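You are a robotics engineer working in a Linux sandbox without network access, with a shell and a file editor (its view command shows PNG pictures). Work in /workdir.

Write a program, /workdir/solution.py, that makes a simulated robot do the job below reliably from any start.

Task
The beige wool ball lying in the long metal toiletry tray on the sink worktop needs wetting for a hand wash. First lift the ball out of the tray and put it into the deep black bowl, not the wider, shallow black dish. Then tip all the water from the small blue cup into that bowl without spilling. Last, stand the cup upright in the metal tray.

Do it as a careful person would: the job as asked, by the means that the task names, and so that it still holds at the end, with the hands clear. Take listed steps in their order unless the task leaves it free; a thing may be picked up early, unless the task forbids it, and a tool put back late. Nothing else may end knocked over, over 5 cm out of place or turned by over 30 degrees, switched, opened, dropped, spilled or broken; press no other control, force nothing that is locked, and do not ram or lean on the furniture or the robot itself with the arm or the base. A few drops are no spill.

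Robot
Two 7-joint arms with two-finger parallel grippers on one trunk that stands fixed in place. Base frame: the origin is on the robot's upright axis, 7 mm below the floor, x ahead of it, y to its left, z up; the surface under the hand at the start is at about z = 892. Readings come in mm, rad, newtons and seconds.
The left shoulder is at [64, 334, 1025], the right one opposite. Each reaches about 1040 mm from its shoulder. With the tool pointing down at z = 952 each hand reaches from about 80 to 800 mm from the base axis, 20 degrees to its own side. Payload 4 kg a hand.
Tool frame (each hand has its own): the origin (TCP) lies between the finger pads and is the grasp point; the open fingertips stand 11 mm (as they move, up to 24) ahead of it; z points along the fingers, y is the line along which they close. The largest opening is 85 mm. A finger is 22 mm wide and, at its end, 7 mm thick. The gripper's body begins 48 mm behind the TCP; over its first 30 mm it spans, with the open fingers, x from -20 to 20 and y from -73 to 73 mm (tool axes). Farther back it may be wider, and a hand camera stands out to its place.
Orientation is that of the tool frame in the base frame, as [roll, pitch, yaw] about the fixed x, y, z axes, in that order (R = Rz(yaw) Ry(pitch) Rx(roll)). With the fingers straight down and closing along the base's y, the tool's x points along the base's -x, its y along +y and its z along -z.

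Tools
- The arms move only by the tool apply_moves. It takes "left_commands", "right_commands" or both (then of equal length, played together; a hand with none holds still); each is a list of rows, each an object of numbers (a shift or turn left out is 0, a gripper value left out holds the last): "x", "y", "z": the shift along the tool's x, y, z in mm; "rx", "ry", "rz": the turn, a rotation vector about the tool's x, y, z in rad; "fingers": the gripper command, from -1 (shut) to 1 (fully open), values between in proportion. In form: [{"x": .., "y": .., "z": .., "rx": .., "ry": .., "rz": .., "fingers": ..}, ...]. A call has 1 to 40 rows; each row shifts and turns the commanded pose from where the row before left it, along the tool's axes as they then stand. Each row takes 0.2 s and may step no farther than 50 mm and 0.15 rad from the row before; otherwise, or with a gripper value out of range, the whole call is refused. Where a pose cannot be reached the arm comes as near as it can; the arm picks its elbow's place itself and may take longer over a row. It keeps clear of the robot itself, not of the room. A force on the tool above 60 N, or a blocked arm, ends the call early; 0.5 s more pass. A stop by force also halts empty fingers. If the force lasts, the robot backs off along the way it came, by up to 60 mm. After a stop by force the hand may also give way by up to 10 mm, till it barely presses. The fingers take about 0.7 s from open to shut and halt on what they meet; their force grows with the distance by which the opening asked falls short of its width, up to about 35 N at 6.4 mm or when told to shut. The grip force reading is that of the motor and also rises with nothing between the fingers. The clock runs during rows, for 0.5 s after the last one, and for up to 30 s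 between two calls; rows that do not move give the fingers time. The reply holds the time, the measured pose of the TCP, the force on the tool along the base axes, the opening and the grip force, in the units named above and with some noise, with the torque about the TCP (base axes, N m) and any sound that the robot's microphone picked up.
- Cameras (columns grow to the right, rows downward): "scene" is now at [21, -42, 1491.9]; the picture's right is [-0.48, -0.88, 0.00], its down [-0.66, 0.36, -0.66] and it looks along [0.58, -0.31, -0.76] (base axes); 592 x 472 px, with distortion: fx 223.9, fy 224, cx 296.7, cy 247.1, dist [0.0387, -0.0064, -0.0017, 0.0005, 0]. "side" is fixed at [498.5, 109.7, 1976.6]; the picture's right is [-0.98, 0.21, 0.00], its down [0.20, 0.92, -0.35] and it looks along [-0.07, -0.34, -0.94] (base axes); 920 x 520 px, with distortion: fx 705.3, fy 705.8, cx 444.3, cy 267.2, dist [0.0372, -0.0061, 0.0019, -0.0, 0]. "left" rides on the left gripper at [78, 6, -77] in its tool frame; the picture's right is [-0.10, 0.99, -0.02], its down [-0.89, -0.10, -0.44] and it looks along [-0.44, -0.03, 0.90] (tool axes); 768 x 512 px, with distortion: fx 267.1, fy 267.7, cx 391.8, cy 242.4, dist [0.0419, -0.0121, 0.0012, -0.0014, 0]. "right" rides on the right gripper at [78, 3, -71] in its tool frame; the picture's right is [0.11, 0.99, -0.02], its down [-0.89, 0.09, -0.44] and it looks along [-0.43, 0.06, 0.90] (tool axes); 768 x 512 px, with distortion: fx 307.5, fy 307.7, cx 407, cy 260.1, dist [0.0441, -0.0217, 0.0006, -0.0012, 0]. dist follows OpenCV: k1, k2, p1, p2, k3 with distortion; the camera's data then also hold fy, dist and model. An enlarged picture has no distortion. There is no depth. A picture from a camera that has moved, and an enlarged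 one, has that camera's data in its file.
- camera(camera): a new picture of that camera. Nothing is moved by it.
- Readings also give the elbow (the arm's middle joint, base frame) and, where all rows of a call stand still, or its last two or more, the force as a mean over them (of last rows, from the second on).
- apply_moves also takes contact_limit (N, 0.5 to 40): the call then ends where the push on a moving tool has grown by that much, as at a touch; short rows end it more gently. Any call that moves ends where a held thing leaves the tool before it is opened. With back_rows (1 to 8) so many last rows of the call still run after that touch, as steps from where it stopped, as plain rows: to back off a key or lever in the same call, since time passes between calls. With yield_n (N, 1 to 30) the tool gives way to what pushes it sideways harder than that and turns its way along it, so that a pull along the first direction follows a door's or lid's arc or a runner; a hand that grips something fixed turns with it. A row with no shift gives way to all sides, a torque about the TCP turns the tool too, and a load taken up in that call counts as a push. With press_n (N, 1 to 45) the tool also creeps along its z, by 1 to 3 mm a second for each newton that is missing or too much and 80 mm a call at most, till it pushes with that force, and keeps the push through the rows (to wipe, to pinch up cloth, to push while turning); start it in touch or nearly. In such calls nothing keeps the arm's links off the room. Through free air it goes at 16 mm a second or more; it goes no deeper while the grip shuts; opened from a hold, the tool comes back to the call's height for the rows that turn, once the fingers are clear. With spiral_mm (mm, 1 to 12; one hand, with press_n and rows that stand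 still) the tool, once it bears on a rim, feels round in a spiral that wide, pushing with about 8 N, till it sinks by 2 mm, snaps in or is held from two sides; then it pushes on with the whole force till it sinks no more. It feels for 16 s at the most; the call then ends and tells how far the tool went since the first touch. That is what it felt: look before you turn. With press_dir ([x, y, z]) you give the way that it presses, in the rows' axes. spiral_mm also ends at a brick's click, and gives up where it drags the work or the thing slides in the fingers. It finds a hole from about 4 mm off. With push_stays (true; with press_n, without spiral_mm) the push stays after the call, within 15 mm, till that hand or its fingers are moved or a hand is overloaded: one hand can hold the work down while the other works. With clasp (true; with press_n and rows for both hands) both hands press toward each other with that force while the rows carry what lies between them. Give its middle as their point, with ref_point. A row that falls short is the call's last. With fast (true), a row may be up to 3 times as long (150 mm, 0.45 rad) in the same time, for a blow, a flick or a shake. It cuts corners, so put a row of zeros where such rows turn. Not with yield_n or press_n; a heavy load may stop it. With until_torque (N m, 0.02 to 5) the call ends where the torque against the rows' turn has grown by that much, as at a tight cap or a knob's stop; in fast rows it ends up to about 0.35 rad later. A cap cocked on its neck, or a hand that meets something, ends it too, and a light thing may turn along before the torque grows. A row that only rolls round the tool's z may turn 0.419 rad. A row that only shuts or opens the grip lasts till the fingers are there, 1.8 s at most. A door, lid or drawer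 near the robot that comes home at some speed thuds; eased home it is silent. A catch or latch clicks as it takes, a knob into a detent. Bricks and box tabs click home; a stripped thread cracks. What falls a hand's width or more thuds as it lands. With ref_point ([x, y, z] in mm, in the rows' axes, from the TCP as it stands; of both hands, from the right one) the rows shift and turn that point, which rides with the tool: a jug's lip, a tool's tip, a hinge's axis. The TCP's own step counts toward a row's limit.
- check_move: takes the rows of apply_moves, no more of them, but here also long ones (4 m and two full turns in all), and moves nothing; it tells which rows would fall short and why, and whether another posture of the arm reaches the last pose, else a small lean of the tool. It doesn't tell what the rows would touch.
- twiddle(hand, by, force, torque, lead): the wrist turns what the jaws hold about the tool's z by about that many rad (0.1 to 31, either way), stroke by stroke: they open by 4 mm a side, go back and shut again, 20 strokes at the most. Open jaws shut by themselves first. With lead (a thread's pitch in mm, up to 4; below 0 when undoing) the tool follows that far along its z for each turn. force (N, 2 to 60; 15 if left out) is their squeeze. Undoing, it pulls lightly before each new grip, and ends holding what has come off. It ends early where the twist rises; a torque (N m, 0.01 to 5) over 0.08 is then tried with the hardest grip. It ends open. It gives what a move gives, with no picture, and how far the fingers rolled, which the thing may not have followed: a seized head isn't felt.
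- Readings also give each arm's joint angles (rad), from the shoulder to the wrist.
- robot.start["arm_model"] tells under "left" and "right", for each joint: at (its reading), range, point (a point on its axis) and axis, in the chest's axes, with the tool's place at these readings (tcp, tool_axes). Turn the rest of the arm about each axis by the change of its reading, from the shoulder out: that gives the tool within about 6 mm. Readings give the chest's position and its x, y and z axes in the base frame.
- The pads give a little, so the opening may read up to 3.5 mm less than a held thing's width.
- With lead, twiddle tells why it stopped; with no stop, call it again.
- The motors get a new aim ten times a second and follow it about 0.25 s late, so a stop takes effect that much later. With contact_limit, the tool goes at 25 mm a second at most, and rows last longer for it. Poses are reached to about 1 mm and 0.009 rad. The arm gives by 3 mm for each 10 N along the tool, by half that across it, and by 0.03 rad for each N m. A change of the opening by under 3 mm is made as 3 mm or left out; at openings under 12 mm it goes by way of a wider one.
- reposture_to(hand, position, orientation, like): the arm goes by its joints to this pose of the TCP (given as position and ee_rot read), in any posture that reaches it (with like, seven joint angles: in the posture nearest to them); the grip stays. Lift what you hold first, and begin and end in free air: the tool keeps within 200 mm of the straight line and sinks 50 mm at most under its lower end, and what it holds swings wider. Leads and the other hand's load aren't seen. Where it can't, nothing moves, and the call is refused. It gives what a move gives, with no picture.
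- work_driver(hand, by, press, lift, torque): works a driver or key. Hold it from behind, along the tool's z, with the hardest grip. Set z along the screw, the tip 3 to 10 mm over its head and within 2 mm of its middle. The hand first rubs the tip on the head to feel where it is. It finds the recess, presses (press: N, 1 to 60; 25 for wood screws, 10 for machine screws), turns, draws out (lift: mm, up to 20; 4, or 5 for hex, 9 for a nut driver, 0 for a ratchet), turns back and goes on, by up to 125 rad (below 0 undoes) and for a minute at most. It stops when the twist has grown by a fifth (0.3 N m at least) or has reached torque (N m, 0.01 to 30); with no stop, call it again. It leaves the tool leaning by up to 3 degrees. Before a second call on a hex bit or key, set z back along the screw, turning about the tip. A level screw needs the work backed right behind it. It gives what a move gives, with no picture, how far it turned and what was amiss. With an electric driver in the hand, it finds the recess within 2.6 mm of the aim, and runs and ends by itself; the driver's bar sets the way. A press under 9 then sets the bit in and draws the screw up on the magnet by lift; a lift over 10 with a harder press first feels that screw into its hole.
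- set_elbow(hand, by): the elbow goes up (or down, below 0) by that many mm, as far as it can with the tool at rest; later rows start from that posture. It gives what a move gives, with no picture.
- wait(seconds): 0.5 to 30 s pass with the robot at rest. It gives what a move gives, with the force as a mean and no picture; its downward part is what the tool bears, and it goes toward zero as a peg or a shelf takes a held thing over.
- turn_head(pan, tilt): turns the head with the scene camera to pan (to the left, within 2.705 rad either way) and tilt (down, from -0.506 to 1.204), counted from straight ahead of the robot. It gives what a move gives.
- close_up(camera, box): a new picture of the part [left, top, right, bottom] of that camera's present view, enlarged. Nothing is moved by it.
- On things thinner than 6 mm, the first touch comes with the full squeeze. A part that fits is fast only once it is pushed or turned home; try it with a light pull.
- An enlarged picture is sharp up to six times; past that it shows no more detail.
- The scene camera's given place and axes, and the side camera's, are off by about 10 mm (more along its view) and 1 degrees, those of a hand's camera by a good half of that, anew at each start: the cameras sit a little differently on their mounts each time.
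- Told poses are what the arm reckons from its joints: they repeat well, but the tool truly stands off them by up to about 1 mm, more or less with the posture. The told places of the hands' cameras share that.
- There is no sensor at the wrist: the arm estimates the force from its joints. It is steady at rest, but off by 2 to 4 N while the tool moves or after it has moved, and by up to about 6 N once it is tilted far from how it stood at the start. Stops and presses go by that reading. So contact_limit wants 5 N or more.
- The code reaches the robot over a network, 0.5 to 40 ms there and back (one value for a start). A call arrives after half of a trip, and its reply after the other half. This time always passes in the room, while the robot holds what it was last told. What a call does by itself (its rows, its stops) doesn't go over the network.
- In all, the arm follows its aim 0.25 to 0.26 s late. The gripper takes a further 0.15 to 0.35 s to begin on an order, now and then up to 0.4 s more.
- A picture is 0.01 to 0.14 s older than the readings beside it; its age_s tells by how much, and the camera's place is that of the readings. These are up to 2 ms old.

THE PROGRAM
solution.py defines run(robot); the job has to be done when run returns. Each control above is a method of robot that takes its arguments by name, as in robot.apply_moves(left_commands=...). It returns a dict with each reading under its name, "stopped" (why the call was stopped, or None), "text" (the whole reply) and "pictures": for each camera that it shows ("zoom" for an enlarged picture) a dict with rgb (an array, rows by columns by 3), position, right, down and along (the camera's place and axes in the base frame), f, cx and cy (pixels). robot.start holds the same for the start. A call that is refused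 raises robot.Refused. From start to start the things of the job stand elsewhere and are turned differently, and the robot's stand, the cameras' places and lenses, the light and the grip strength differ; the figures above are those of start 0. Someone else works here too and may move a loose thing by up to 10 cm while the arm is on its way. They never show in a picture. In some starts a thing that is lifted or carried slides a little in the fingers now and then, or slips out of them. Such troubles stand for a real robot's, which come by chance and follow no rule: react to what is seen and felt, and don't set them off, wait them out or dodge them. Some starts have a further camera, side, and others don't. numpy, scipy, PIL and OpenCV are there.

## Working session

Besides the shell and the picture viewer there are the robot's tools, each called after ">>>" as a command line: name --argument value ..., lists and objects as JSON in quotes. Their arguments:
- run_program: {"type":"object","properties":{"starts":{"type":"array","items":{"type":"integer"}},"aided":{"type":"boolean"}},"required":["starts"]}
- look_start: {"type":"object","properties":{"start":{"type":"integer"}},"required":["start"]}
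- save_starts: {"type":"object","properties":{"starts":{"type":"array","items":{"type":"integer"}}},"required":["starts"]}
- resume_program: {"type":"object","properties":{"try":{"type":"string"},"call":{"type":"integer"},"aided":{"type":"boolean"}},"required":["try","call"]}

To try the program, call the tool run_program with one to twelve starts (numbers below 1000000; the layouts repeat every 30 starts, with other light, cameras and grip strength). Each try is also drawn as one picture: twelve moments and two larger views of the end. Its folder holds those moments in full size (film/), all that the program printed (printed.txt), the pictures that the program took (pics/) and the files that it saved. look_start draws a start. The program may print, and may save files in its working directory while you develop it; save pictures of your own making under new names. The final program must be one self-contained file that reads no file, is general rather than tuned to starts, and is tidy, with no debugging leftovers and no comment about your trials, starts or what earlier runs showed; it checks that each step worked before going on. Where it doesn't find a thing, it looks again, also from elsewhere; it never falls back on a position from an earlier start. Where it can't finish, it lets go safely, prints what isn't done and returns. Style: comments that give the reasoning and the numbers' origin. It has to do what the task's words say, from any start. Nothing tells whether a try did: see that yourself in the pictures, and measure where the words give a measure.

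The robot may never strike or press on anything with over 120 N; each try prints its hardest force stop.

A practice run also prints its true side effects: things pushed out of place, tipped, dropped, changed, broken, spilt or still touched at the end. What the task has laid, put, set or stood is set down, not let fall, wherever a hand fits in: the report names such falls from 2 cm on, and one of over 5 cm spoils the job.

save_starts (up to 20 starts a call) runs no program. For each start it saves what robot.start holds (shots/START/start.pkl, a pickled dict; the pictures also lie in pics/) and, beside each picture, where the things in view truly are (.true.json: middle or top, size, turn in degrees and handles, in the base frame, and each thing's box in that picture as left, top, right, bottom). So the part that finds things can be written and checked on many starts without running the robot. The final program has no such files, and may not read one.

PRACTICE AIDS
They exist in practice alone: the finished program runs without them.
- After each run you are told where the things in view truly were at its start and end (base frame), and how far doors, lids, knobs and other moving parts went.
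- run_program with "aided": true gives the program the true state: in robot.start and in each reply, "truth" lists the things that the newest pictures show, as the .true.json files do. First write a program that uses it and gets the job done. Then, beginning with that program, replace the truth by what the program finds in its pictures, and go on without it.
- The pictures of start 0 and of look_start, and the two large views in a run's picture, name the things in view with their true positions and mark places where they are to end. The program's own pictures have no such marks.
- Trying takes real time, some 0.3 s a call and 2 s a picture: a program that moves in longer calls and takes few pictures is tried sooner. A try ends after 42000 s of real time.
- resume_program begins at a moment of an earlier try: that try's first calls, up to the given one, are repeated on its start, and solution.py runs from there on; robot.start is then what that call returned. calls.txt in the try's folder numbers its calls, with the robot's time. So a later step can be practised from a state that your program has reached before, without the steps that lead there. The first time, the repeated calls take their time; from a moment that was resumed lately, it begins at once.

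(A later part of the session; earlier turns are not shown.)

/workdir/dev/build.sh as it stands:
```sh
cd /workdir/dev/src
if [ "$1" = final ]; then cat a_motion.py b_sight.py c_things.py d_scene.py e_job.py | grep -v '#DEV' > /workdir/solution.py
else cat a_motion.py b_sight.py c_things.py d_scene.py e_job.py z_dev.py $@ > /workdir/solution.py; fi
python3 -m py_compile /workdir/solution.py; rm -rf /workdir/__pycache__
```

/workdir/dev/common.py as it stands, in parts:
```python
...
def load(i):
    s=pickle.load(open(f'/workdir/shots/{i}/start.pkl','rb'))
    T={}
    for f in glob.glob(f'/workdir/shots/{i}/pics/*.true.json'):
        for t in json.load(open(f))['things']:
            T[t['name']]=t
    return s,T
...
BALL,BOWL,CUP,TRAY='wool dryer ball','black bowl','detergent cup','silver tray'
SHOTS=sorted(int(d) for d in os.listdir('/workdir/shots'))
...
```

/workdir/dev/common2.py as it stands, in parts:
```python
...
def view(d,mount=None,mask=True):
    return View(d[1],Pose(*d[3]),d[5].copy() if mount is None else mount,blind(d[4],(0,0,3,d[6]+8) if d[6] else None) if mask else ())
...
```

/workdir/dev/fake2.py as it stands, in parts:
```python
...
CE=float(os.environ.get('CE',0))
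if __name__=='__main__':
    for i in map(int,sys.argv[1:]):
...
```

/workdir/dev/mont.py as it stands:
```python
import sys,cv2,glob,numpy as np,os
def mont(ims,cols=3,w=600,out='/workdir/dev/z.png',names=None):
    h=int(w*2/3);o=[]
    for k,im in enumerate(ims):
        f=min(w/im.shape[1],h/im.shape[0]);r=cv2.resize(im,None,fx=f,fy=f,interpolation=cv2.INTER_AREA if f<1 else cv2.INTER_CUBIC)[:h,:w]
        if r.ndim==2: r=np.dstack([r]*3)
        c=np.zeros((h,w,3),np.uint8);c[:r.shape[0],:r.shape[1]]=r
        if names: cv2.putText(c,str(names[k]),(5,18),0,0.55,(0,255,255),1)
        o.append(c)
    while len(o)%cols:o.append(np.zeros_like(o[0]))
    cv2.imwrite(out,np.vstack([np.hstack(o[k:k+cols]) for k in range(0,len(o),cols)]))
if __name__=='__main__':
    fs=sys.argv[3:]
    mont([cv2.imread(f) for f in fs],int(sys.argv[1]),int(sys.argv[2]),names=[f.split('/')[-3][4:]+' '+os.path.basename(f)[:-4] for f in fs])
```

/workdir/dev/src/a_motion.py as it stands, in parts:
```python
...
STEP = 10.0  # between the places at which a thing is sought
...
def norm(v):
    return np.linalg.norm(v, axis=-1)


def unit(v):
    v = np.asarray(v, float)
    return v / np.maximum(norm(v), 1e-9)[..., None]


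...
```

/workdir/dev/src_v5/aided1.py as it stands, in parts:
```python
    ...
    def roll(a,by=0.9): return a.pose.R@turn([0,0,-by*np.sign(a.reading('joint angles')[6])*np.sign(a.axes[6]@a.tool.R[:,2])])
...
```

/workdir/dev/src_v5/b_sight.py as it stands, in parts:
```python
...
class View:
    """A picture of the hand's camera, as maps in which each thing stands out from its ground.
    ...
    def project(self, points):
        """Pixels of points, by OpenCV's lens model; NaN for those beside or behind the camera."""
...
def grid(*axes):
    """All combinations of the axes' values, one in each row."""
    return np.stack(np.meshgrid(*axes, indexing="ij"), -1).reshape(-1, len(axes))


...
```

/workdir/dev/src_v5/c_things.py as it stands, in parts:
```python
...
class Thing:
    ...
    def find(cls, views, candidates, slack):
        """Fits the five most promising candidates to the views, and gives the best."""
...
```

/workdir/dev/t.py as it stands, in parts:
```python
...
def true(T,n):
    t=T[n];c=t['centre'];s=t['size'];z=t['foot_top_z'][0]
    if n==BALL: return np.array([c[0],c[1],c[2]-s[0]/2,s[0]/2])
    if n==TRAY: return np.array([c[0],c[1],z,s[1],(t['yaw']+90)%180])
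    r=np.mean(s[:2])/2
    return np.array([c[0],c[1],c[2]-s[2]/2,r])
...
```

View /workdir/runs/059_start27/film.png

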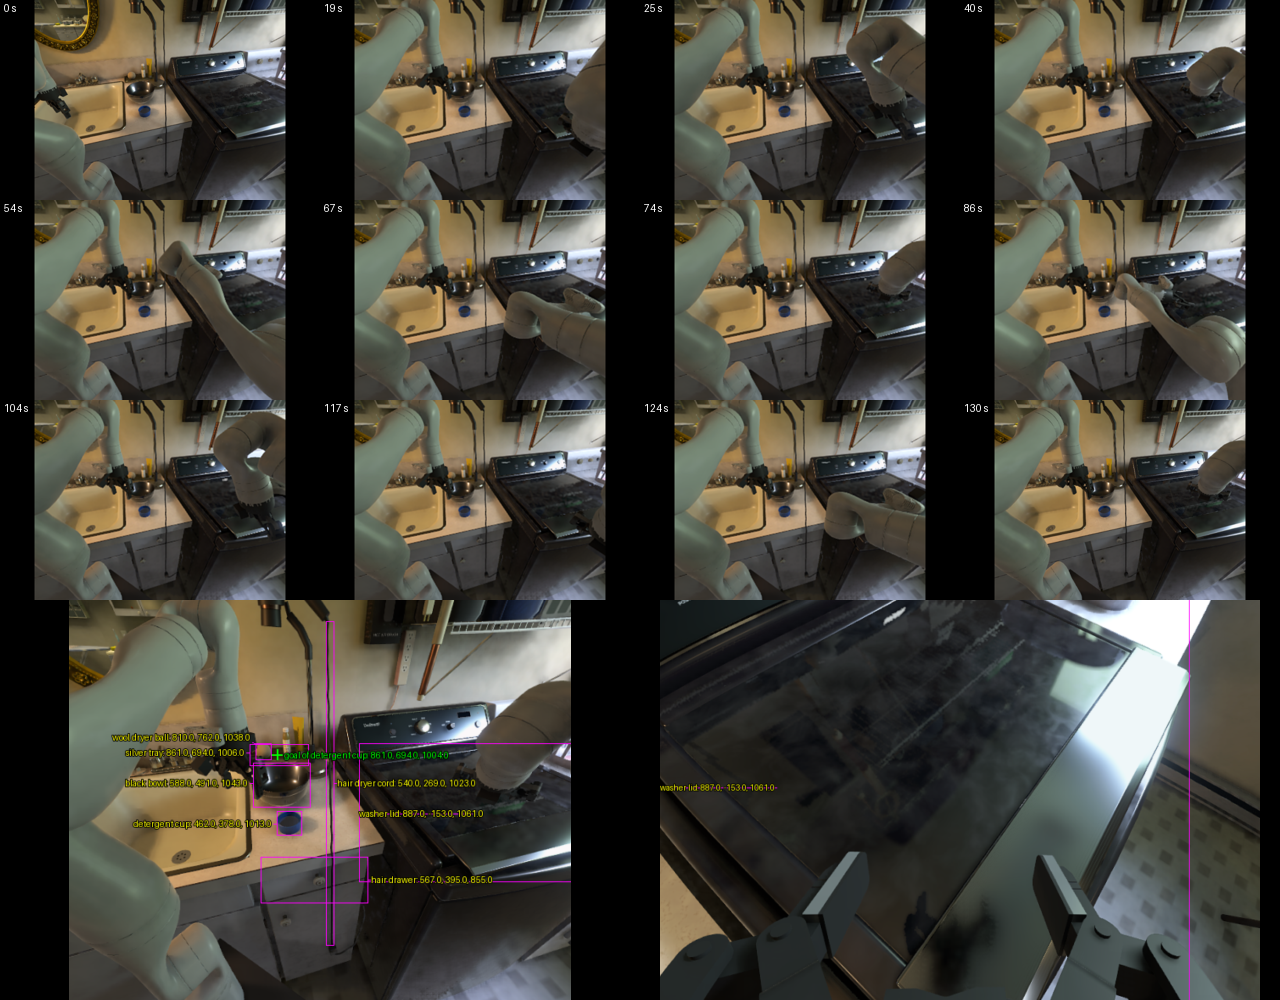

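>>> save_starts --starts '[20,21,22,23,24,25,26,27,28,29,57,87,117,147,177,207,237,58,88,56]'

```text
shots/20: start.pkl, pics/000_scene.true.json, pics/000_right.true.json, pics/000_left.true.json, pics/000_side.true.json
shots/21: start.pkl, pics/000_scene.true.json, pics/000_right.true.json, pics/000_left.true.json, pics/000_side.true.json
shots/22: start.pkl, pics/000_scene.true.json, pics/000_right.true.json, pics/000_left.true.json, pics/000_side.true.json
shots/23: start.pkl, pics/000_scene.true.json, pics/000_right.true.json, pics/000_left.true.json, pics/000_side.true.json
shots/24: start.pkl, pics/000_scene.true.json, pics/000_right.true.json, pics/000_left.true.json, pics/000_side.true.json
shots/25: start.pkl, pics/000_scene.true.json, pics/000_right.true.json, pics/000_left.true.json, pics/000_side.true.json
shots/26: start.pkl, pics/000_scene.true.json, pics/000_right.true.json, pics/000_left.true.json, pics/000_side.true.json
shots/27: start.pkl, pics/000_scene.true.json, pics/000_right.true.json, pics/000_left.true.json, pics/000_side.true.json
shots/28: start.pkl, pics/000_scene.true.json, pics/000_right.true.json, pics/000_left.true.json, pics/000_side.true.json
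shots/29: start.pkl, pics/000_scene.true.json, pics/000_right.true.json, pics/000_left.true.json, pics/000_side.true.json
shots/57: start.pkl, pics/000_scene.true.json, pics/000_right.true.json, pics/000_left.true.json, pics/000_side.true.json
shots/87: start.pkl, pics/000_scene.true.json, pics/000_right.true.json, pics/000_left.true.json, pics/000_side.true.json
shots/117: start.pkl, pics/000_scene.true.json, pics/000_right.true.json, pics/000_left.true.json, pics/000_side.true.json
shots/147: start.pkl, pics/000_scene.true.json, pics/000_right.true.json, pics/000_left.true.json, pics/000_side.true.json
shots/177: start.pkl, pics/000_scene.true.json, pics/000_right.true.json, pics/000_left.true.json, pics/000_side.true.json
shots/207: start.pkl, pics/000_scene.true.json, pics/000_right.true.json, pics/000_left.true.json, pics/000_side.true.json
shots/237: start.pkl, pics/000_scene.true.json, pics/000_right.true.json, pics/000_left.true.json, pics/000_side.true.json
shots/58: start.pkl, pics/000_scene.true.json, pics/000_right.true.json, pics/000_left.true.json, pics/000_side.true.json
shots/88: start.pkl, pics/000_scene.true.json, pics/000_right.true.json, pics/000_left.true.json, pics/000_side.true.json
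shots/56: start.pkl, pics/000_scene.true.json, pics/000_right.true.json, pics/000_left.true.json, pics/000_side.true.json
```

```bash
cd /workdir/dev; cat > q.py <<'E'
from common import *
np.set_printoptions(precision=2,suppress=True,linewidth=220)
for i in list(range(30))+[56,58,88,57,87,117,147,177,207,237]:
    s,T=load(i)
    c=s['pictures']['scene'];top=T[BOWL]['foot_top_z'][0] if BOWL in T else T[CUP]['foot_top_z'][0]
    a=np.array(c['along']);g=c['position']+a*(top-c['position'][2])/a[2]
    r=lambda v:np.round(v).astype(int).tolist()
    print(i,'L',r(s['left_position']),'R',r(s['right_position']),'head',s['head pan, tilt'],'gaze',r(g),'bowl',BOWL in T and r(T[BOWL]['centre'][:2]), *( [s['left_ee_rot'],s['left_joint angles']] if i%30==27 else []))
E
python3 q.py; python3 mont.py 2 800 ../shots/27/pics/*.png
```

```text
0 L [376, 14, 1224] R [315, -335, 1224] head [-0.499, 0.855] gaze [478, -291, 892] bowl [416, -239]
1 L [460, -1, 1203] R [359, -408, 1203] head [-0.6, 0.831] gaze [486, -371, 871] bowl [443, -380]
2 L [373, 335, 1130] R [373, -336, 1129] head [-0.405, 0.775] gaze [544, -257, 951] bowl [594, -202]
3 L [373, 336, 1129] R [374, -336, 1129] head [-0.642, 0.712] gaze [536, -442, 949] bowl [539, -401]
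4 L [376, -20, 1216] R [301, -347, 1215] head [-0.232, 0.84] gaze [561, -147, 884] bowl [452, -274]
5 L [374, 335, 1129] R [300, -348, 1236] head [-0.309, 0.773] gaze [614, -214, 903] bowl [509, -253]
6 L [374, 335, 1130] R [374, -336, 1129] head [-0.489, 0.86] gaze [414, -250, 974] bowl [575, -333]
7 L [459, 21, 1190] R [300, -227, 1219] head [-0.293, 0.723] gaze [735, -239, 859] bowl [533, -210]
8 L [374, 335, 1130] R [374, -336, 1129] head [-0.396, 0.866] gaze [431, -204, 973] bowl [563, -138]
9 L [374, 335, 1130] R [499, -335, 1129] head [-0.168, 0.698] gaze [644, -118, 992] bowl [555, -244]
10 L [398, 419, 1183] R [355, -411, 1210] head [-0.48, 0.977] gaze [392, -233, 853] bowl [403, -346]
11 L [376, -10, 1210] R [337, -314, 1210] head [-0.379, 0.89] gaze [482, -214, 879] bowl [512, -293]
12 L [374, 335, 1129] R [499, -336, 1129] head [-0.618, 0.902] gaze [362, -298, 945] bowl [452, -407]
13 L [372, 56, 1220] R [330, -320, 1220] head [-0.553, 0.773] gaze [557, -378, 887] bowl [457, -203]
14 L [459, 6, 1211] R [341, -307, 1213] head [-0.288, 0.969] gaze [418, -141, 879] bowl [483, -275]
15 L [459, -24, 1189] R [355, -412, 1188] head [-0.557, 0.833] gaze [510, -353, 858] bowl [434, -328]
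16 L [374, 335, 1130] R [374, -335, 1130] head [-0.578, 0.707] gaze [559, -400, 962] bowl [510, -279]
17 L [375, -26, 1224] R [338, -425, 1225] head [-0.103, 0.773] gaze [656, -74, 891] bowl [496, -270]
18 L [374, 335, 1129] R [374, -335, 1130] head [-0.405, 0.67] gaze [645, -301, 982] bowl [504, -391]
19 L [374, 36, 1250] R [345, -420, 1226] head [-0.639, 0.728] gaze [595, -484, 866] bowl [456, -240]
20 L [374, 335, 1130] R [374, -336, 1130] head [-0.445, 0.885] gaze [402, -219, 974] bowl [450, -341]
21 L [374, 335, 1130] R [374, -335, 1129] head [-0.288, 0.625] gaze [744, -237, 984] bowl [542, -332]
22 L [374, 336, 1129] R [373, -335, 1129] head [-0.347, 0.73] gaze [575, -229, 989] bowl [494, -305]
23 L [374, 335, 1130] R [374, -336, 1129] head [-0.436, 0.698] gaze [594, -303, 985] bowl [564, -379]
24 L [398, 418, 1216] R [350, -416, 1218] head [-0.499, 0.747] gaze [612, -364, 885] bowl [481, -345]
25 L [374, 335, 1130] R [373, -336, 1129] head [-0.531, 0.661] gaze [642, -410, 956] bowl [541, -357]
26 L [370, 68, 1237] R [299, -228, 1237] head [-0.387, 0.874] gaze [480, -218, 903] bowl [604, -163]
27 L [164, 656, 1129] R [374, -335, 1130] head [0.475, 0.611] gaze [691, 385, 996] bowl [588, 491] [3.141, 0.0, 3.14] [-1.686, 0.086, -0.466, 1.513, 0.038, 1.552, -1.918]
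28 L [368, 79, 1212] R [327, -186, 1189] head [-0.218, 0.833] gaze [597, -144, 858] bowl [659, -93]
29 L [374, 336, 1129] R [373, -334, 1129] head [-0.574, 0.646] gaze [625, -441, 975] bowl [550, -323]
56 L [373, 47, 1237] R [293, -236, 1237] head [-0.204, 0.864] gaze [521, -120, 903] bowl [604, -163]
58 L [363, 97, 1189] R [322, -194, 1216] head [-0.101, 0.894] gaze [533, -60, 858] bowl [659, -93]
88 L [368, 79, 1189] R [333, -175, 1188] head [-0.061, 0.873] gaze [560, -37, 858] bowl [659, -93]
57 L [164, 655, 1129] R [373, -336, 1129] head [0.428, 0.541] gaze [835, 405, 996] bowl [588, 491] [-3.14, 0.0, -3.141] [-1.676, 0.086, -0.452, 1.513, 0.037, 1.553, -1.918]
87 L [164, 655, 1129] R [373, -335, 1130] head [0.48, 0.534] gaze [825, 458, 996] bowl [588, 491] [-3.142, -0.001, -3.141] [-1.758, 0.093, -0.548, 1.51, 0.049, 1.553, -1.93]
117 L [163, 656, 1130] R [374, -336, 1129] head [0.56, 0.45] gaze [973, 646, 996] bowl [588, 491] [3.14, -0.004, 3.141] [-1.756, 0.091, -0.546, 1.51, 0.051, 1.553, -1.93]
147 L [164, 656, 1130] R [374, -335, 1129] head [0.494, 0.656] gaze [619, 364, 996] bowl [588, 491] [-3.142, 0.002, -3.142] [-1.639, 0.082, -0.41, 1.513, 0.031, 1.553, -1.913]
177 L [163, 656, 1129] R [373, -336, 1129] head [0.588, 0.496] gaze [847, 602, 996] bowl [588, 491] [-3.141, 0.0, -3.142] [-1.676, 0.084, -0.45, 1.513, 0.037, 1.553, -1.916]
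207 L [164, 656, 1130] R [373, -336, 1129] head [0.415, 0.635] gaze [675, 322, 996] bowl [588, 491] [-3.142, 0.0, -3.141] [-1.676, 0.086, -0.452, 1.511, 0.037, 1.553, -1.916]
237 L [164, 656, 1129] R [373, -336, 1129] head [0.621, 0.548] gaze [728, 561, 996] bowl [588, 491] [3.142, 0.0, 3.142] [-1.676, 0.086, -0.452, 1.511, 0.037, 1.553, -1.918]
```

View /workdir/dev/z.png

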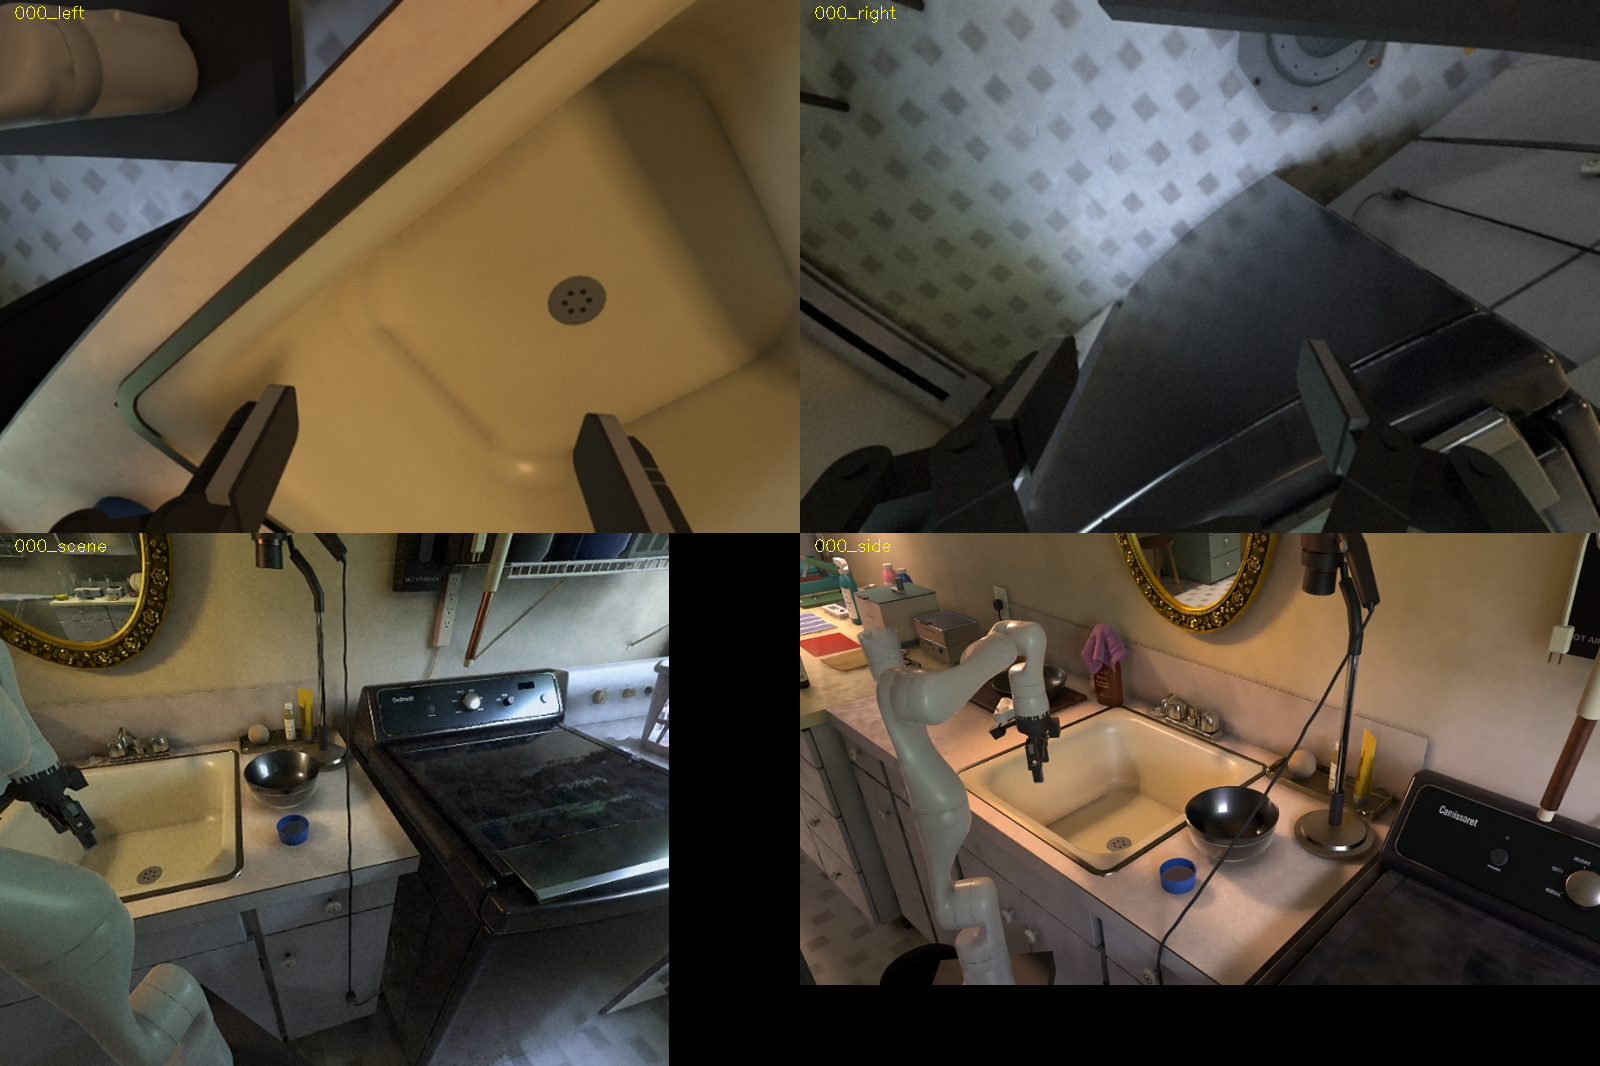

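```bash
cd /workdir/dev; nproc; cat > q.py <<'E'
from t import *
from multiprocessing import Pool
def heading(view):
    gy,gx=np.gradient(view.whole)
    v,u=np.indices(gx.shape)
    ray=np.dstack([(u-view.middle[0])/view.focal[0],(v-view.middle[1])/view.focal[1],np.ones_like(gx)])
    n=np.cross(ray,np.dstack([-gy,gx,0*gx]))@view.told.R.T
    w=np.minimum(np.hypot(gx,gy),0.1)**2*(np.abs(unit(n)[...,2])>0.15)
    h=np.histogram(np.degrees(np.arctan2(n[...,1],n[...,0]))%90,90,(0,90),weights=w)[0]
    h=sum(np.roll(h,k) for k in(-1,0,1));k=h.argmax()
    return k+.5,h[k]/h.mean(),np.roll(h,-k)[12:-12].max()/h.mean()
def one(i):
    s,T=load(i);v=View(s['pictures']['scene'],None,np.zeros(6));t0=time.process_time()
    h,a,b=heading(v);true_h=T['hair dryer stand' if 'hair dryer stand' in T else TRAY]['yaw']
    out=f'{i} h err {(h-true_h+45)%90-45:.0f} {a:.1f}/{b:.1f}'
    pl=grid(np.arange(150,1050,STEP),np.arange(-900,900,STEP),np.arange(840,1030,30),1);pl=pl[norm(pl[:,:2])<1200]
    for C,n,k in((Cup,CUP,1),(Bowl,BOWL,2.66),(Ball,BALL,1)):
        c=pl.copy();c[:,3]=c[:,2]*0.0374*k
        o=C.find([v],c,(STEP,STEP,20,0.1))
        if n in T:
            t=true(T,n);d=norm(v.project(o.centre)-v.project(np.array(T[n]['centre'])))
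            out+=f' | {C.NAME} {o.score:.2f} '+(f'{(o.foot-t[:3]).round().astype(int)}' if d<8 else 'XXX')
    return out+' %.0fs'%(time.process_time()-t0)
if __name__=='__main__':
    with Pool(4) as p: print('\n'.join(p.map(one,[i for i in SHOTS if i<30 or i%30==27])))
E
OMP_NUM_THREADS=1 python3 q.py
```

```text
2
0 h err 2 3.2/1.0 | cup 0.96 [ 12 -24 -25] | bowl 0.99 [-12  -4  28] | ball 0.87 XXX 3s
1 h err 0 3.1/1.0 | cup 0.97 [18  0 -7] | bowl 0.67 [ 9  4 15] | ball 0.90 XXX 3s
2 h err 2 2.8/1.0 | cup 0.99 [-8  9 -8] | bowl 0.76 [-10   9  -4] | ball 0.76 XXX 3s
3 h err 2 2.8/1.1 | cup 1.00 [ 12  15 -13] | bowl 0.60 XXX | ball 0.77 XXX 3s
4 h err 0 3.1/1.0 | cup 0.90 [ 3  9 -6] | bowl 0.87 [-17  20  26] | ball 0.88 XXX 3s
5 h err 2 2.7/1.0 | cup 0.91 [-12  -1 -11] | bowl 0.83 [-22   7   7] | ball 1.00 [ 10   1 -25] 3s
6 h err 2 1.9/1.2 | cup 0.98 [  2  15 -13] | bowl 0.57 XXX | ball 0.76 XXX 3s
7 h err 0 2.7/1.0 | cup 0.87 [-8  4 -1] | bowl 0.86 [-23  12  26] | ball 1.00 [ 27   4 -16] 3s
8 h err 2 2.7/1.1 | cup 0.98 XXX | bowl 0.75 XXX | ball 0.81 XXX 3s
9 h err -0 2.8/1.0 | cup 1.00 XXX | bowl 0.72 XXX | ball 0.69 XXX 3s
10 h err -0 2.7/1.0 | cup 0.82 [-11   1  -7] | bowl 0.74 [-15   2   0] | ball 0.79 XXX 3s
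11 h err 2 3.3/0.9 | cup 0.98 [ 10   3 -31] | bowl 0.82 [-2 12 -6] | ball 0.90 [ 41   3 -39] 3s
12 h err 0 3.3/1.2 | cup 0.98 [  1 -11 -18] | bowl 0.64 XXX | ball 0.61 XXX 3s
13 h err 0 2.4/1.1 | cup 0.97 [ 17 -11  -9] | bowl 0.87 [-3 -5 27] | ball 0.99 XXX 3s
14 h err 2 3.3/0.9 | cup 0.93 [-3 -1 -1] | bowl 0.84 [-10  10  18] | ball 1.00 [16  8 -6] 3s
15 h err 2 3.0/1.0 | cup 1.00 [ 3 -9  8] | bowl 0.78 [-1 -7 17] | ball 0.89 XXX 3s
16 h err 2 2.4/1.0 | cup 0.98 [  7   7 -22] | bowl 0.83 [-2 11 -4] | ball 0.99 [11  9 -8] 3s
17 h err 2 3.4/1.1 | cup 0.99 [ 16  -7 -13] | bowl 0.84 [ 5  6 11] | ball 0.83 [16  2  4] 3s
18 h err 2 2.7/1.0 | cup 0.98 [-11  -2  -8] | bowl 0.60 XXX | ball 0.92 [ 37  -5 -30] 3s
19 h err 2 2.1/1.2 | cup 0.95 [ 10  -2 -18] | bowl 0.89 [-8 13 17] | ball 0.99 [ 29  10 -20] 3s
20 h err 0 2.6/1.1 | cup 0.98 [ 21  -1 -19] | bowl 0.55 [ 54 -14 -46] | ball 0.90 [171 -10 -76] 3s
21 h err 2 2.6/1.1 | cup 0.99 [  5   5 -20] | bowl 0.67 [-14  22   9] | ball 0.73 XXX 3s
22 h err 2 2.4/1.2 | cup 1.00 [ 31  -3 -22] | bowl 0.59 [6 9 4] | ball 0.87 [ 67   1 -26] 3s
23 h err 2 2.8/1.1 | cup 0.96 [-4  9 -9] | bowl 0.57 XXX | ball 0.82 XXX 3s
24 h err 2 2.6/1.0 | cup 0.89 [ 5  6 -7] | bowl 0.82 [-3 12  6] | ball 0.98 [ 51  -5 -38] 3s
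25 h err 2 2.6/0.9 | cup 0.99 XXX | bowl 0.65 XXX | ball 0.77 XXX 3s
26 h err 0 2.4/1.1 | cup 0.99 [ -2  -2 -12] | bowl 0.77 [-8 -2 -1] | ball 0.85 [ 17  -4 -11] 3s
27 h err -2 1.8/1.5 | cup 1.00 [ 32   9 -21] | bowl 0.71 XXX | ball 0.50 XXX 3s
28 h err 0 2.4/1.1 | cup 1.00 [ -3 -10 -21] | bowl 0.80 [-11  -7 -13] | ball 0.64 XXX 3s
29 h err 2 2.6/1.1 | cup 1.00 [ 24  -6 -16] | bowl 0.69 [3 2 9] | ball 0.76 XXX 3s
57 h err -0 2.2/1.4 | cup 1.00 XXX | bowl 0.71 XXX | ball 0.56 XXX 3s
87 h err -2 1.7/1.4 | cup 1.00 [36 13 -9] | bowl 0.69 XXX | ball 0.53 XXX 3s
117 h err -0 1.8/1.2 | cup 1.00 [16 -5 -9] | bowl 0.72 [  5 -12   1] | ball 0.58 XXX 3s
147 h err -0 2.1/1.5 | cup 1.00 [15 11 -7] | bowl 0.69 XXX | ball 0.52 XXX 3s
177 h err -0 1.8/1.3 | cup 1.00 [  8   4 -12] | bowl 0.75 [-10 -10   6] | ball 0.59 XXX 3s
207 h err -0 2.1/1.5 | cup 1.00 [10  9 -5] | bowl 0.71 XXX | ball 0.53 XXX 3s
237 h err -2 2.2/1.5 | cup 1.00 [ 3 11 -3] | bowl 0.71 [-16  -4  19] | ball 0.43 XXX 3s
```

```bash
cd /workdir/dev; python3 mont.py 4 480 $(for i in 0 1 3 6 7 9 12 15 20 23 26 28; do ls ../shots/$i/pics/*scene.png; done)
```

```text
(no output)
```

View /workdir/dev/z.png

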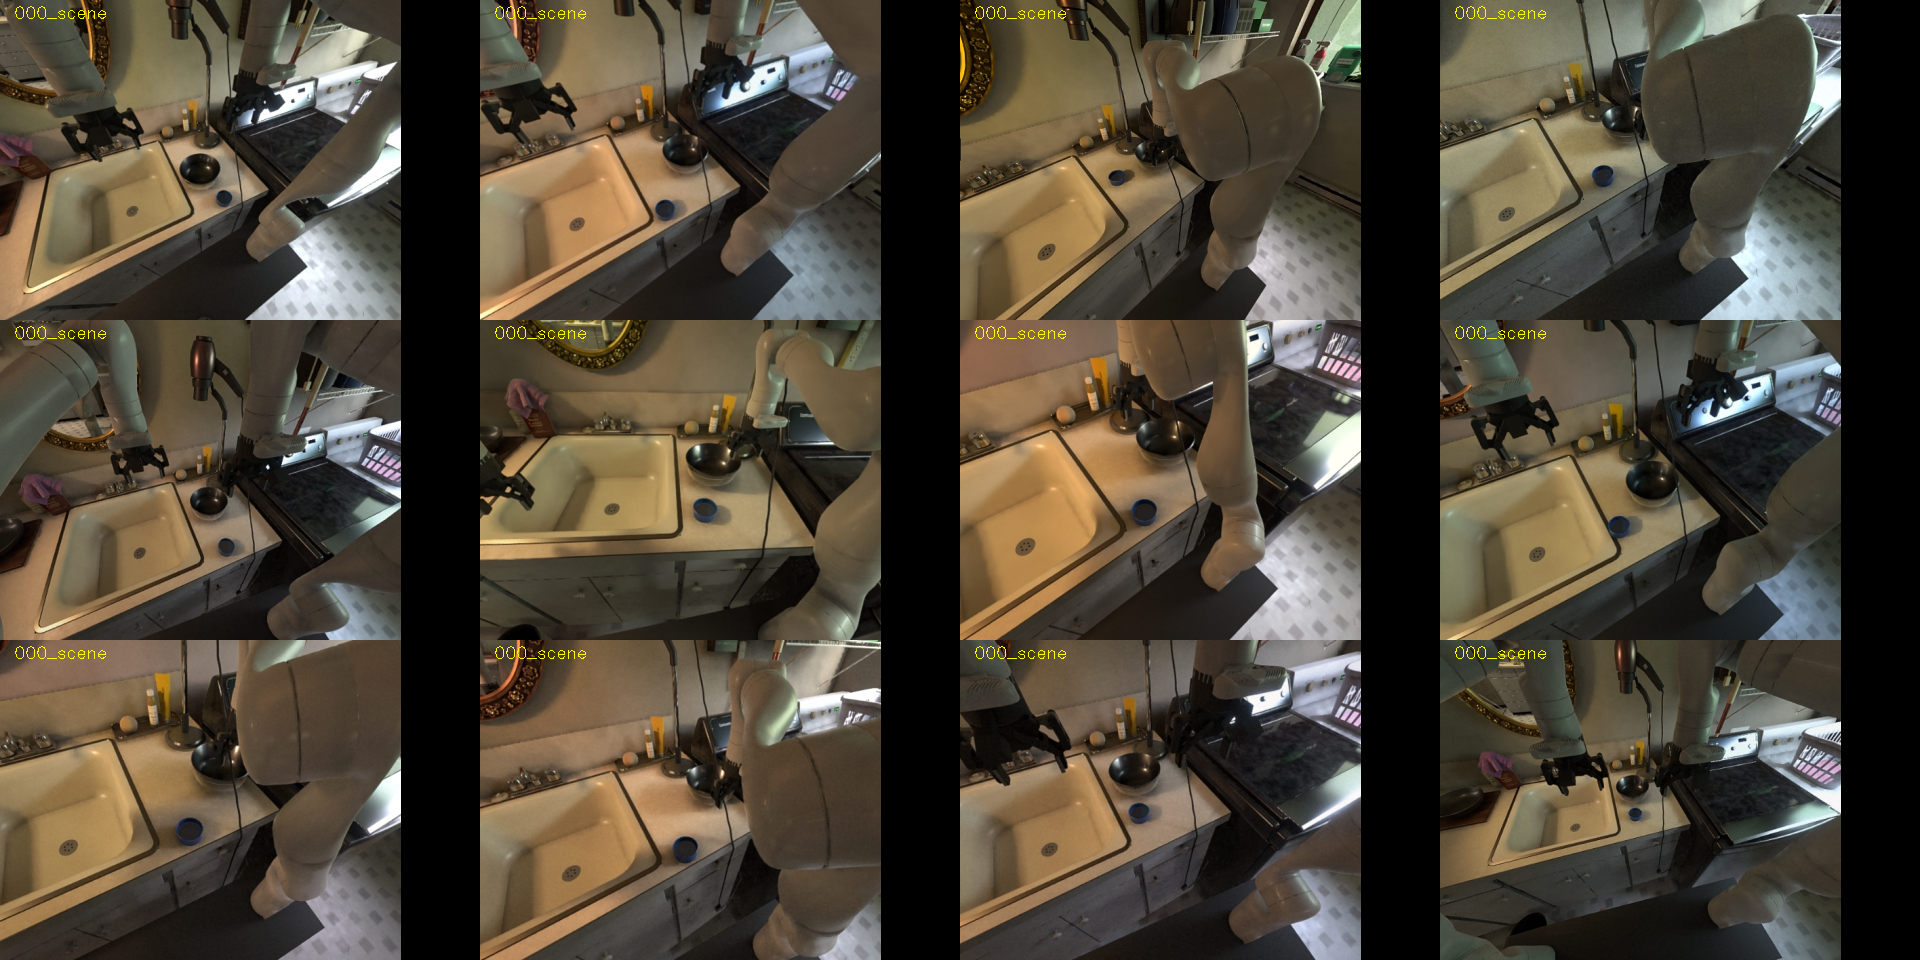

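```bash
cd /workdir/dev; cp ../solution.py final_v5.py; bash build.sh; sed -n 48,70p ../runs/059_start28/calls.txt | tr '\n' ';'; cat fake2.py
```

```text
48 84.5 s apply_moves;49 84.5 s camera;50 91.0 s apply_moves;51 91.0 s camera;52 91.1 s camera;53 94.3 s apply_moves;54 94.4 s camera;55 96.3 s apply_moves;56 102.7 s apply_moves;57 103.8 s apply_moves;58 110.6 s apply_moves;59 110.6 s camera;60 111.8 s set_elbow;61 114.2 s apply_moves;62 114.2 s camera;63 114.3 s camera;64 117.0 s apply_moves;65 119.7 s apply_moves;66 119.7 s camera;67 121.1 s apply_moves;68 124.5 s apply_moves;69 127.4 s apply_moves;70 127.4 s camera;from fake import *
src=''.join(open(f'src/{n}.py').read() for n in ('a_motion','b_sight','c_things','d_scene','e_job','z_dev'))
g=make(src);globals().update({k:v for k,v in g.items() if k not in('load','__name__')})
A=g['Arm']
class Arm2(A):
    def __init__(s,r,h,reply=None): A.__init__(s,r,h,reply or r.start)
    grips=property(lambda s:bool(s.robot.held))
g['Arm']=Arm2
def true(T,n):
    t=T[n];c=t['centre'];s=t['size'];z=t['foot_top_z'][0]
    if n==BALL: return np.array([c[0],c[1],T[BOWL]['foot_top_z'][0]+3.5,s[0]/2])
    if n==TRAY: return np.array([c[0],c[1],z,s[1],(t['yaw']+90)%180])
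    return np.array([c[0],c[1],z,np.mean(s[:2])/2])
def take_in(s,v):
    for c in (Cup,Bowl,Ball,Tray): setattr(s,c.NAME,c(true(R.T,NAMES[c.NAME]),[]))
    s.top=s.bowl.foot[2];s.cord=cordcurve(R.T)+(0,CE,0)
def track(s,t,v,reach=0): t.numbers=true(R.T,NAMES[t.NAME])
def check_hold(s):
    if s.load is s.scene.cup: s.looks_of_cup.append(len(s.looks_of_cup));s.load.numbers[:3]=0
Scene.seek=lambda s,t,v,reach=0:t;Scene.take_in=take_in;Scene.track=track;Scene.adjust=lambda s:0;Job.look=lambda *a,**k:None;Job.check_hold=check_hold
Thing.fitted=classmethod(lambda c,v,n,*a,**k:c(n,[]));Thing.checked=lambda s,b=0:s
_f=A.follow
def follow(s,path,pace=40,touch=None):
    if touch==6: _f(s,[shifted(path[0],up=15)],pace);return True
    return _f(s,path,pace,touch)
A.follow=follow

_c=A.choose
def choose(s,options,obs,opening=85):
    p=_c(s,options,obs,opening)
    if len(obs)>1 and len(p) in (5,6,29):
        s.rate([p],obs+[(lambda q:off_line(q,cordcurve(R.T)),1),(lambda q:np.where((np.arange(q.shape[1])>20)&(q[...,0]>150),q[...,2]-R.T[BOWL]['foot_top_z'][0],1e3),1)],opening);r=s.debug[0][:,0]
        OUT.append(f"h{heading_of(p[2].R[:,2]):4.0f} n{LOG[-1].split()[3]:>6} b{r[0]:3.0f} t{r[1]:3.0f} c{r[-2]:3.0f} z{r[-1]:3.0f} p{s.debug[1][0]:.2f}"+(str(INFO[tuple(p[4].p)]) if len(p)>20 else ''))
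    return p
A.choose=choose
CE=float(os.environ.get('CE',0))
if __name__=='__main__':
    for i in map(int,sys.argv[1:]):
        R=Fake(g,i);LOG.clear();OUT=[];g['print']=lambda *a:a[0].startswith('The job') or OUT.append(a[0]);run(R);print('%3d'%i,' | '.join(OUT))
```

>>> run_program --starts '[28,58,88]' --aided true

```text
start 28: the program ran to its end; ended at 136 s after 70 calls; force stops 0; side effects: something was spilt; picture: runs/061_start28/film.png
truly, at the start (base frame, mm): wool dryer ball middle [938.0, -33.0, 894.0], turned 23.0 degrees; black bowl middle [659.0, -93.0, 898.0], turned -177.0 degrees; detergent cup middle [510.0, -78.0, 873.0], turned 105.0 degrees; silver tray middle [954.0, -115.0, 867.0], turned -177.0 degrees; hair dryer cord middle [505.0, -214.0, 882.0]
truly, at the end (base frame, mm): wool dryer ball middle [669.0, -122.0, 895.0], turned -11.0 degrees; black bowl middle [659.0, -93.0, 898.0], turned -177.0 degrees; detergent cup middle [949.0, -48.0, 877.0], turned 158.0 degrees; silver tray middle [954.0, -115.0, 867.0], turned -177.0 degrees; hair dryer middle [830.0, -182.0, 1409.0], turned 166.0 degrees; hair dryer switch middle [795.0, -193.0, 1414.0], slid to 0.0 (shut 0.0, open 22.0); hair dryer stand middle [819.0, -192.0, 1125.0], turned -177.0 degrees; hair oil bottle middle [948.0, -143.0, 935.0], turned -107.0 degrees; hand cream tube middle [965.0, -198.0, 944.0], turned -122.0 degrees; faucet spout middle [897.0, 311.0, 954.0], turned to 0.0 degrees (shut -40.0, open 40.0); cold tap middle [955.0, 262.0, 898.0], turned to 0.0 degrees (shut 0.0, open 120.0)
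truly, parts that move: hair dryer switch slides from 0 (shut) to 22 (open) mm: 0 at the start, 0 to 0 on the way, 0 at the end; cold tap turns from 0 (shut) to 120 (open) degrees: 0 at the start, 0 to 0 on the way, 0 at the end; faucet spout turns from -40 (shut) to 40 (open) degrees: 0 at the start, 0 to 0 on the way, 0 at the end; hair drawer slides from 0 (shut) to 349 (open) mm: 0 at the start, 0 to 0 on the way, 0 at the end; hot tap turns from 0 (shut) to 120 (open) degrees: 0 at the start, 0 to 0 on the way, 0 at the end; washing machine power button slides from 0 (shut) to 4 (open) mm: -0 at the start, -0 to -0 on the way, -0 at the end
Trouble: the arm fell short of its aim
All steps are done.

start 58: the program ran to its end; ended at 134 s after 70 calls; force stops 0; side effects: none; picture: runs/061_start58/film.png
truly, at the start (base frame, mm): wool dryer ball middle [938.0, -34.0, 894.0], turned 23.0 degrees; black bowl middle [659.0, -93.0, 898.0], turned -177.0 degrees; detergent cup middle [510.0, -78.0, 873.0], turned 105.0 degrees; silver tray middle [954.0, -115.0, 867.0], turned -177.0 degrees; hair dryer cord middle [505.0, -214.0, 882.0]
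truly, at the end (base frame, mm): wool dryer ball middle [681.0, -117.0, 895.0], turned -28.0 degrees; black bowl middle [659.0, -93.0, 898.0], turned -177.0 degrees; detergent cup middle [947.0, -48.0, 877.0], turned 166.0 degrees; silver tray middle [954.0, -115.0, 867.0], turned -177.0 degrees; hair dryer middle [830.0, -182.0, 1409.0], turned 166.0 degrees; hair dryer stand middle [819.0, -192.0, 1125.0], turned -177.0 degrees; hair oil bottle middle [948.0, -144.0, 935.0], turned -107.0 degrees; hand cream tube middle [965.0, -199.0, 944.0], turned -122.0 degrees; faucet spout middle [897.0, 311.0, 954.0], turned to 0.0 degrees (shut -40.0, open 40.0); cold tap middle [956.0, 261.0, 898.0], turned to 0.0 degrees (shut 0.0, open 120.0)
truly, parts that move: cold tap turns from 0 (shut) to 120 (open) degrees: 0 at the start, 0 to 0 on the way, 0 at the end; faucet spout turns from -40 (shut) to 40 (open) degrees: 0 at the start, 0 to 0 on the way, 0 at the end; hair drawer slides from 0 (shut) to 349 (open) mm: 0 at the start, 0 to 0 on the way, 0 at the end; hot tap turns from 0 (shut) to 120 (open) degrees: 0 at the start, 0 to 0 on the way, 0 at the end; washing machine power button slides from 0 (shut) to 4 (open) mm: -0 at the start, -0 to -0 on the way, -0 at the end
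Trouble: the arm fell short of its aim
All steps are done.

start 88: the program ran to its end; ended at 131 s after 70 calls; force stops 0; side effects: something was spilt; picture: runs/061_start88/film.png
truly, at the start (base frame, mm): wool dryer ball middle [938.0, -33.0, 894.0], turned 23.0 degrees; black bowl middle [659.0, -93.0, 898.0], turned -177.0 degrees; detergent cup middle [510.0, -78.0, 873.0], turned 105.0 degrees; silver tray middle [954.0, -115.0, 867.0], turned -177.0 degrees; hair dryer cord middle [505.0, -214.0, 882.0]
truly, at the end (base frame, mm): wool dryer ball middle [680.0, -115.0, 895.0], turned -26.0 degrees; black bowl middle [659.0, -93.0, 898.0], turned -177.0 degrees; detergent cup middle [945.0, -47.0, 877.0], turned 161.0 degrees; silver tray middle [954.0, -115.0, 867.0], turned -177.0 degrees; hair dryer middle [830.0, -182.0, 1409.0], turned 166.0 degrees; hair dryer switch middle [795.0, -193.0, 1414.0], slid to 0.0 (shut 0.0, open 22.0); hair dryer stand middle [819.0, -192.0, 1125.0], turned -177.0 degrees; hair oil bottle middle [948.0, -143.0, 935.0], turned -107.0 degrees; hand cream tube middle [965.0, -198.0, 944.0], turned -122.0 degrees; faucet spout middle [897.0, 311.0, 954.0], turned to 0.0 degrees (shut -40.0, open 40.0); cold tap middle [955.0, 262.0, 898.0], turned to 0.0 degrees (shut 0.0, open 120.0)
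truly, parts that move: hair dryer switch slides from 0 (shut) to 22 (open) mm: 0 at the start, 0 to 0 on the way, 0 at the end; cold tap turns from 0 (shut) to 120 (open) degrees: 0 at the start, 0 to 0 on the way, 0 at the end; faucet spout turns from -40 (shut) to 40 (open) degrees: 0 at the start, 0 to 0 on the way, 0 at the end; hair drawer slides from 0 (shut) to 349 (open) mm: 0 at the start, 0 to 0 on the way, 0 at the end; hot tap turns from 0 (shut) to 120 (open) degrees: 0 at the start, 0 to 0 on the way, 0 at the end; washing machine power button slides from 0 (shut) to 4 (open) mm: -0 at the start, -0 to -0 on the way, -0 at the end
Trouble: the arm fell short of its aim
All steps are done.
```

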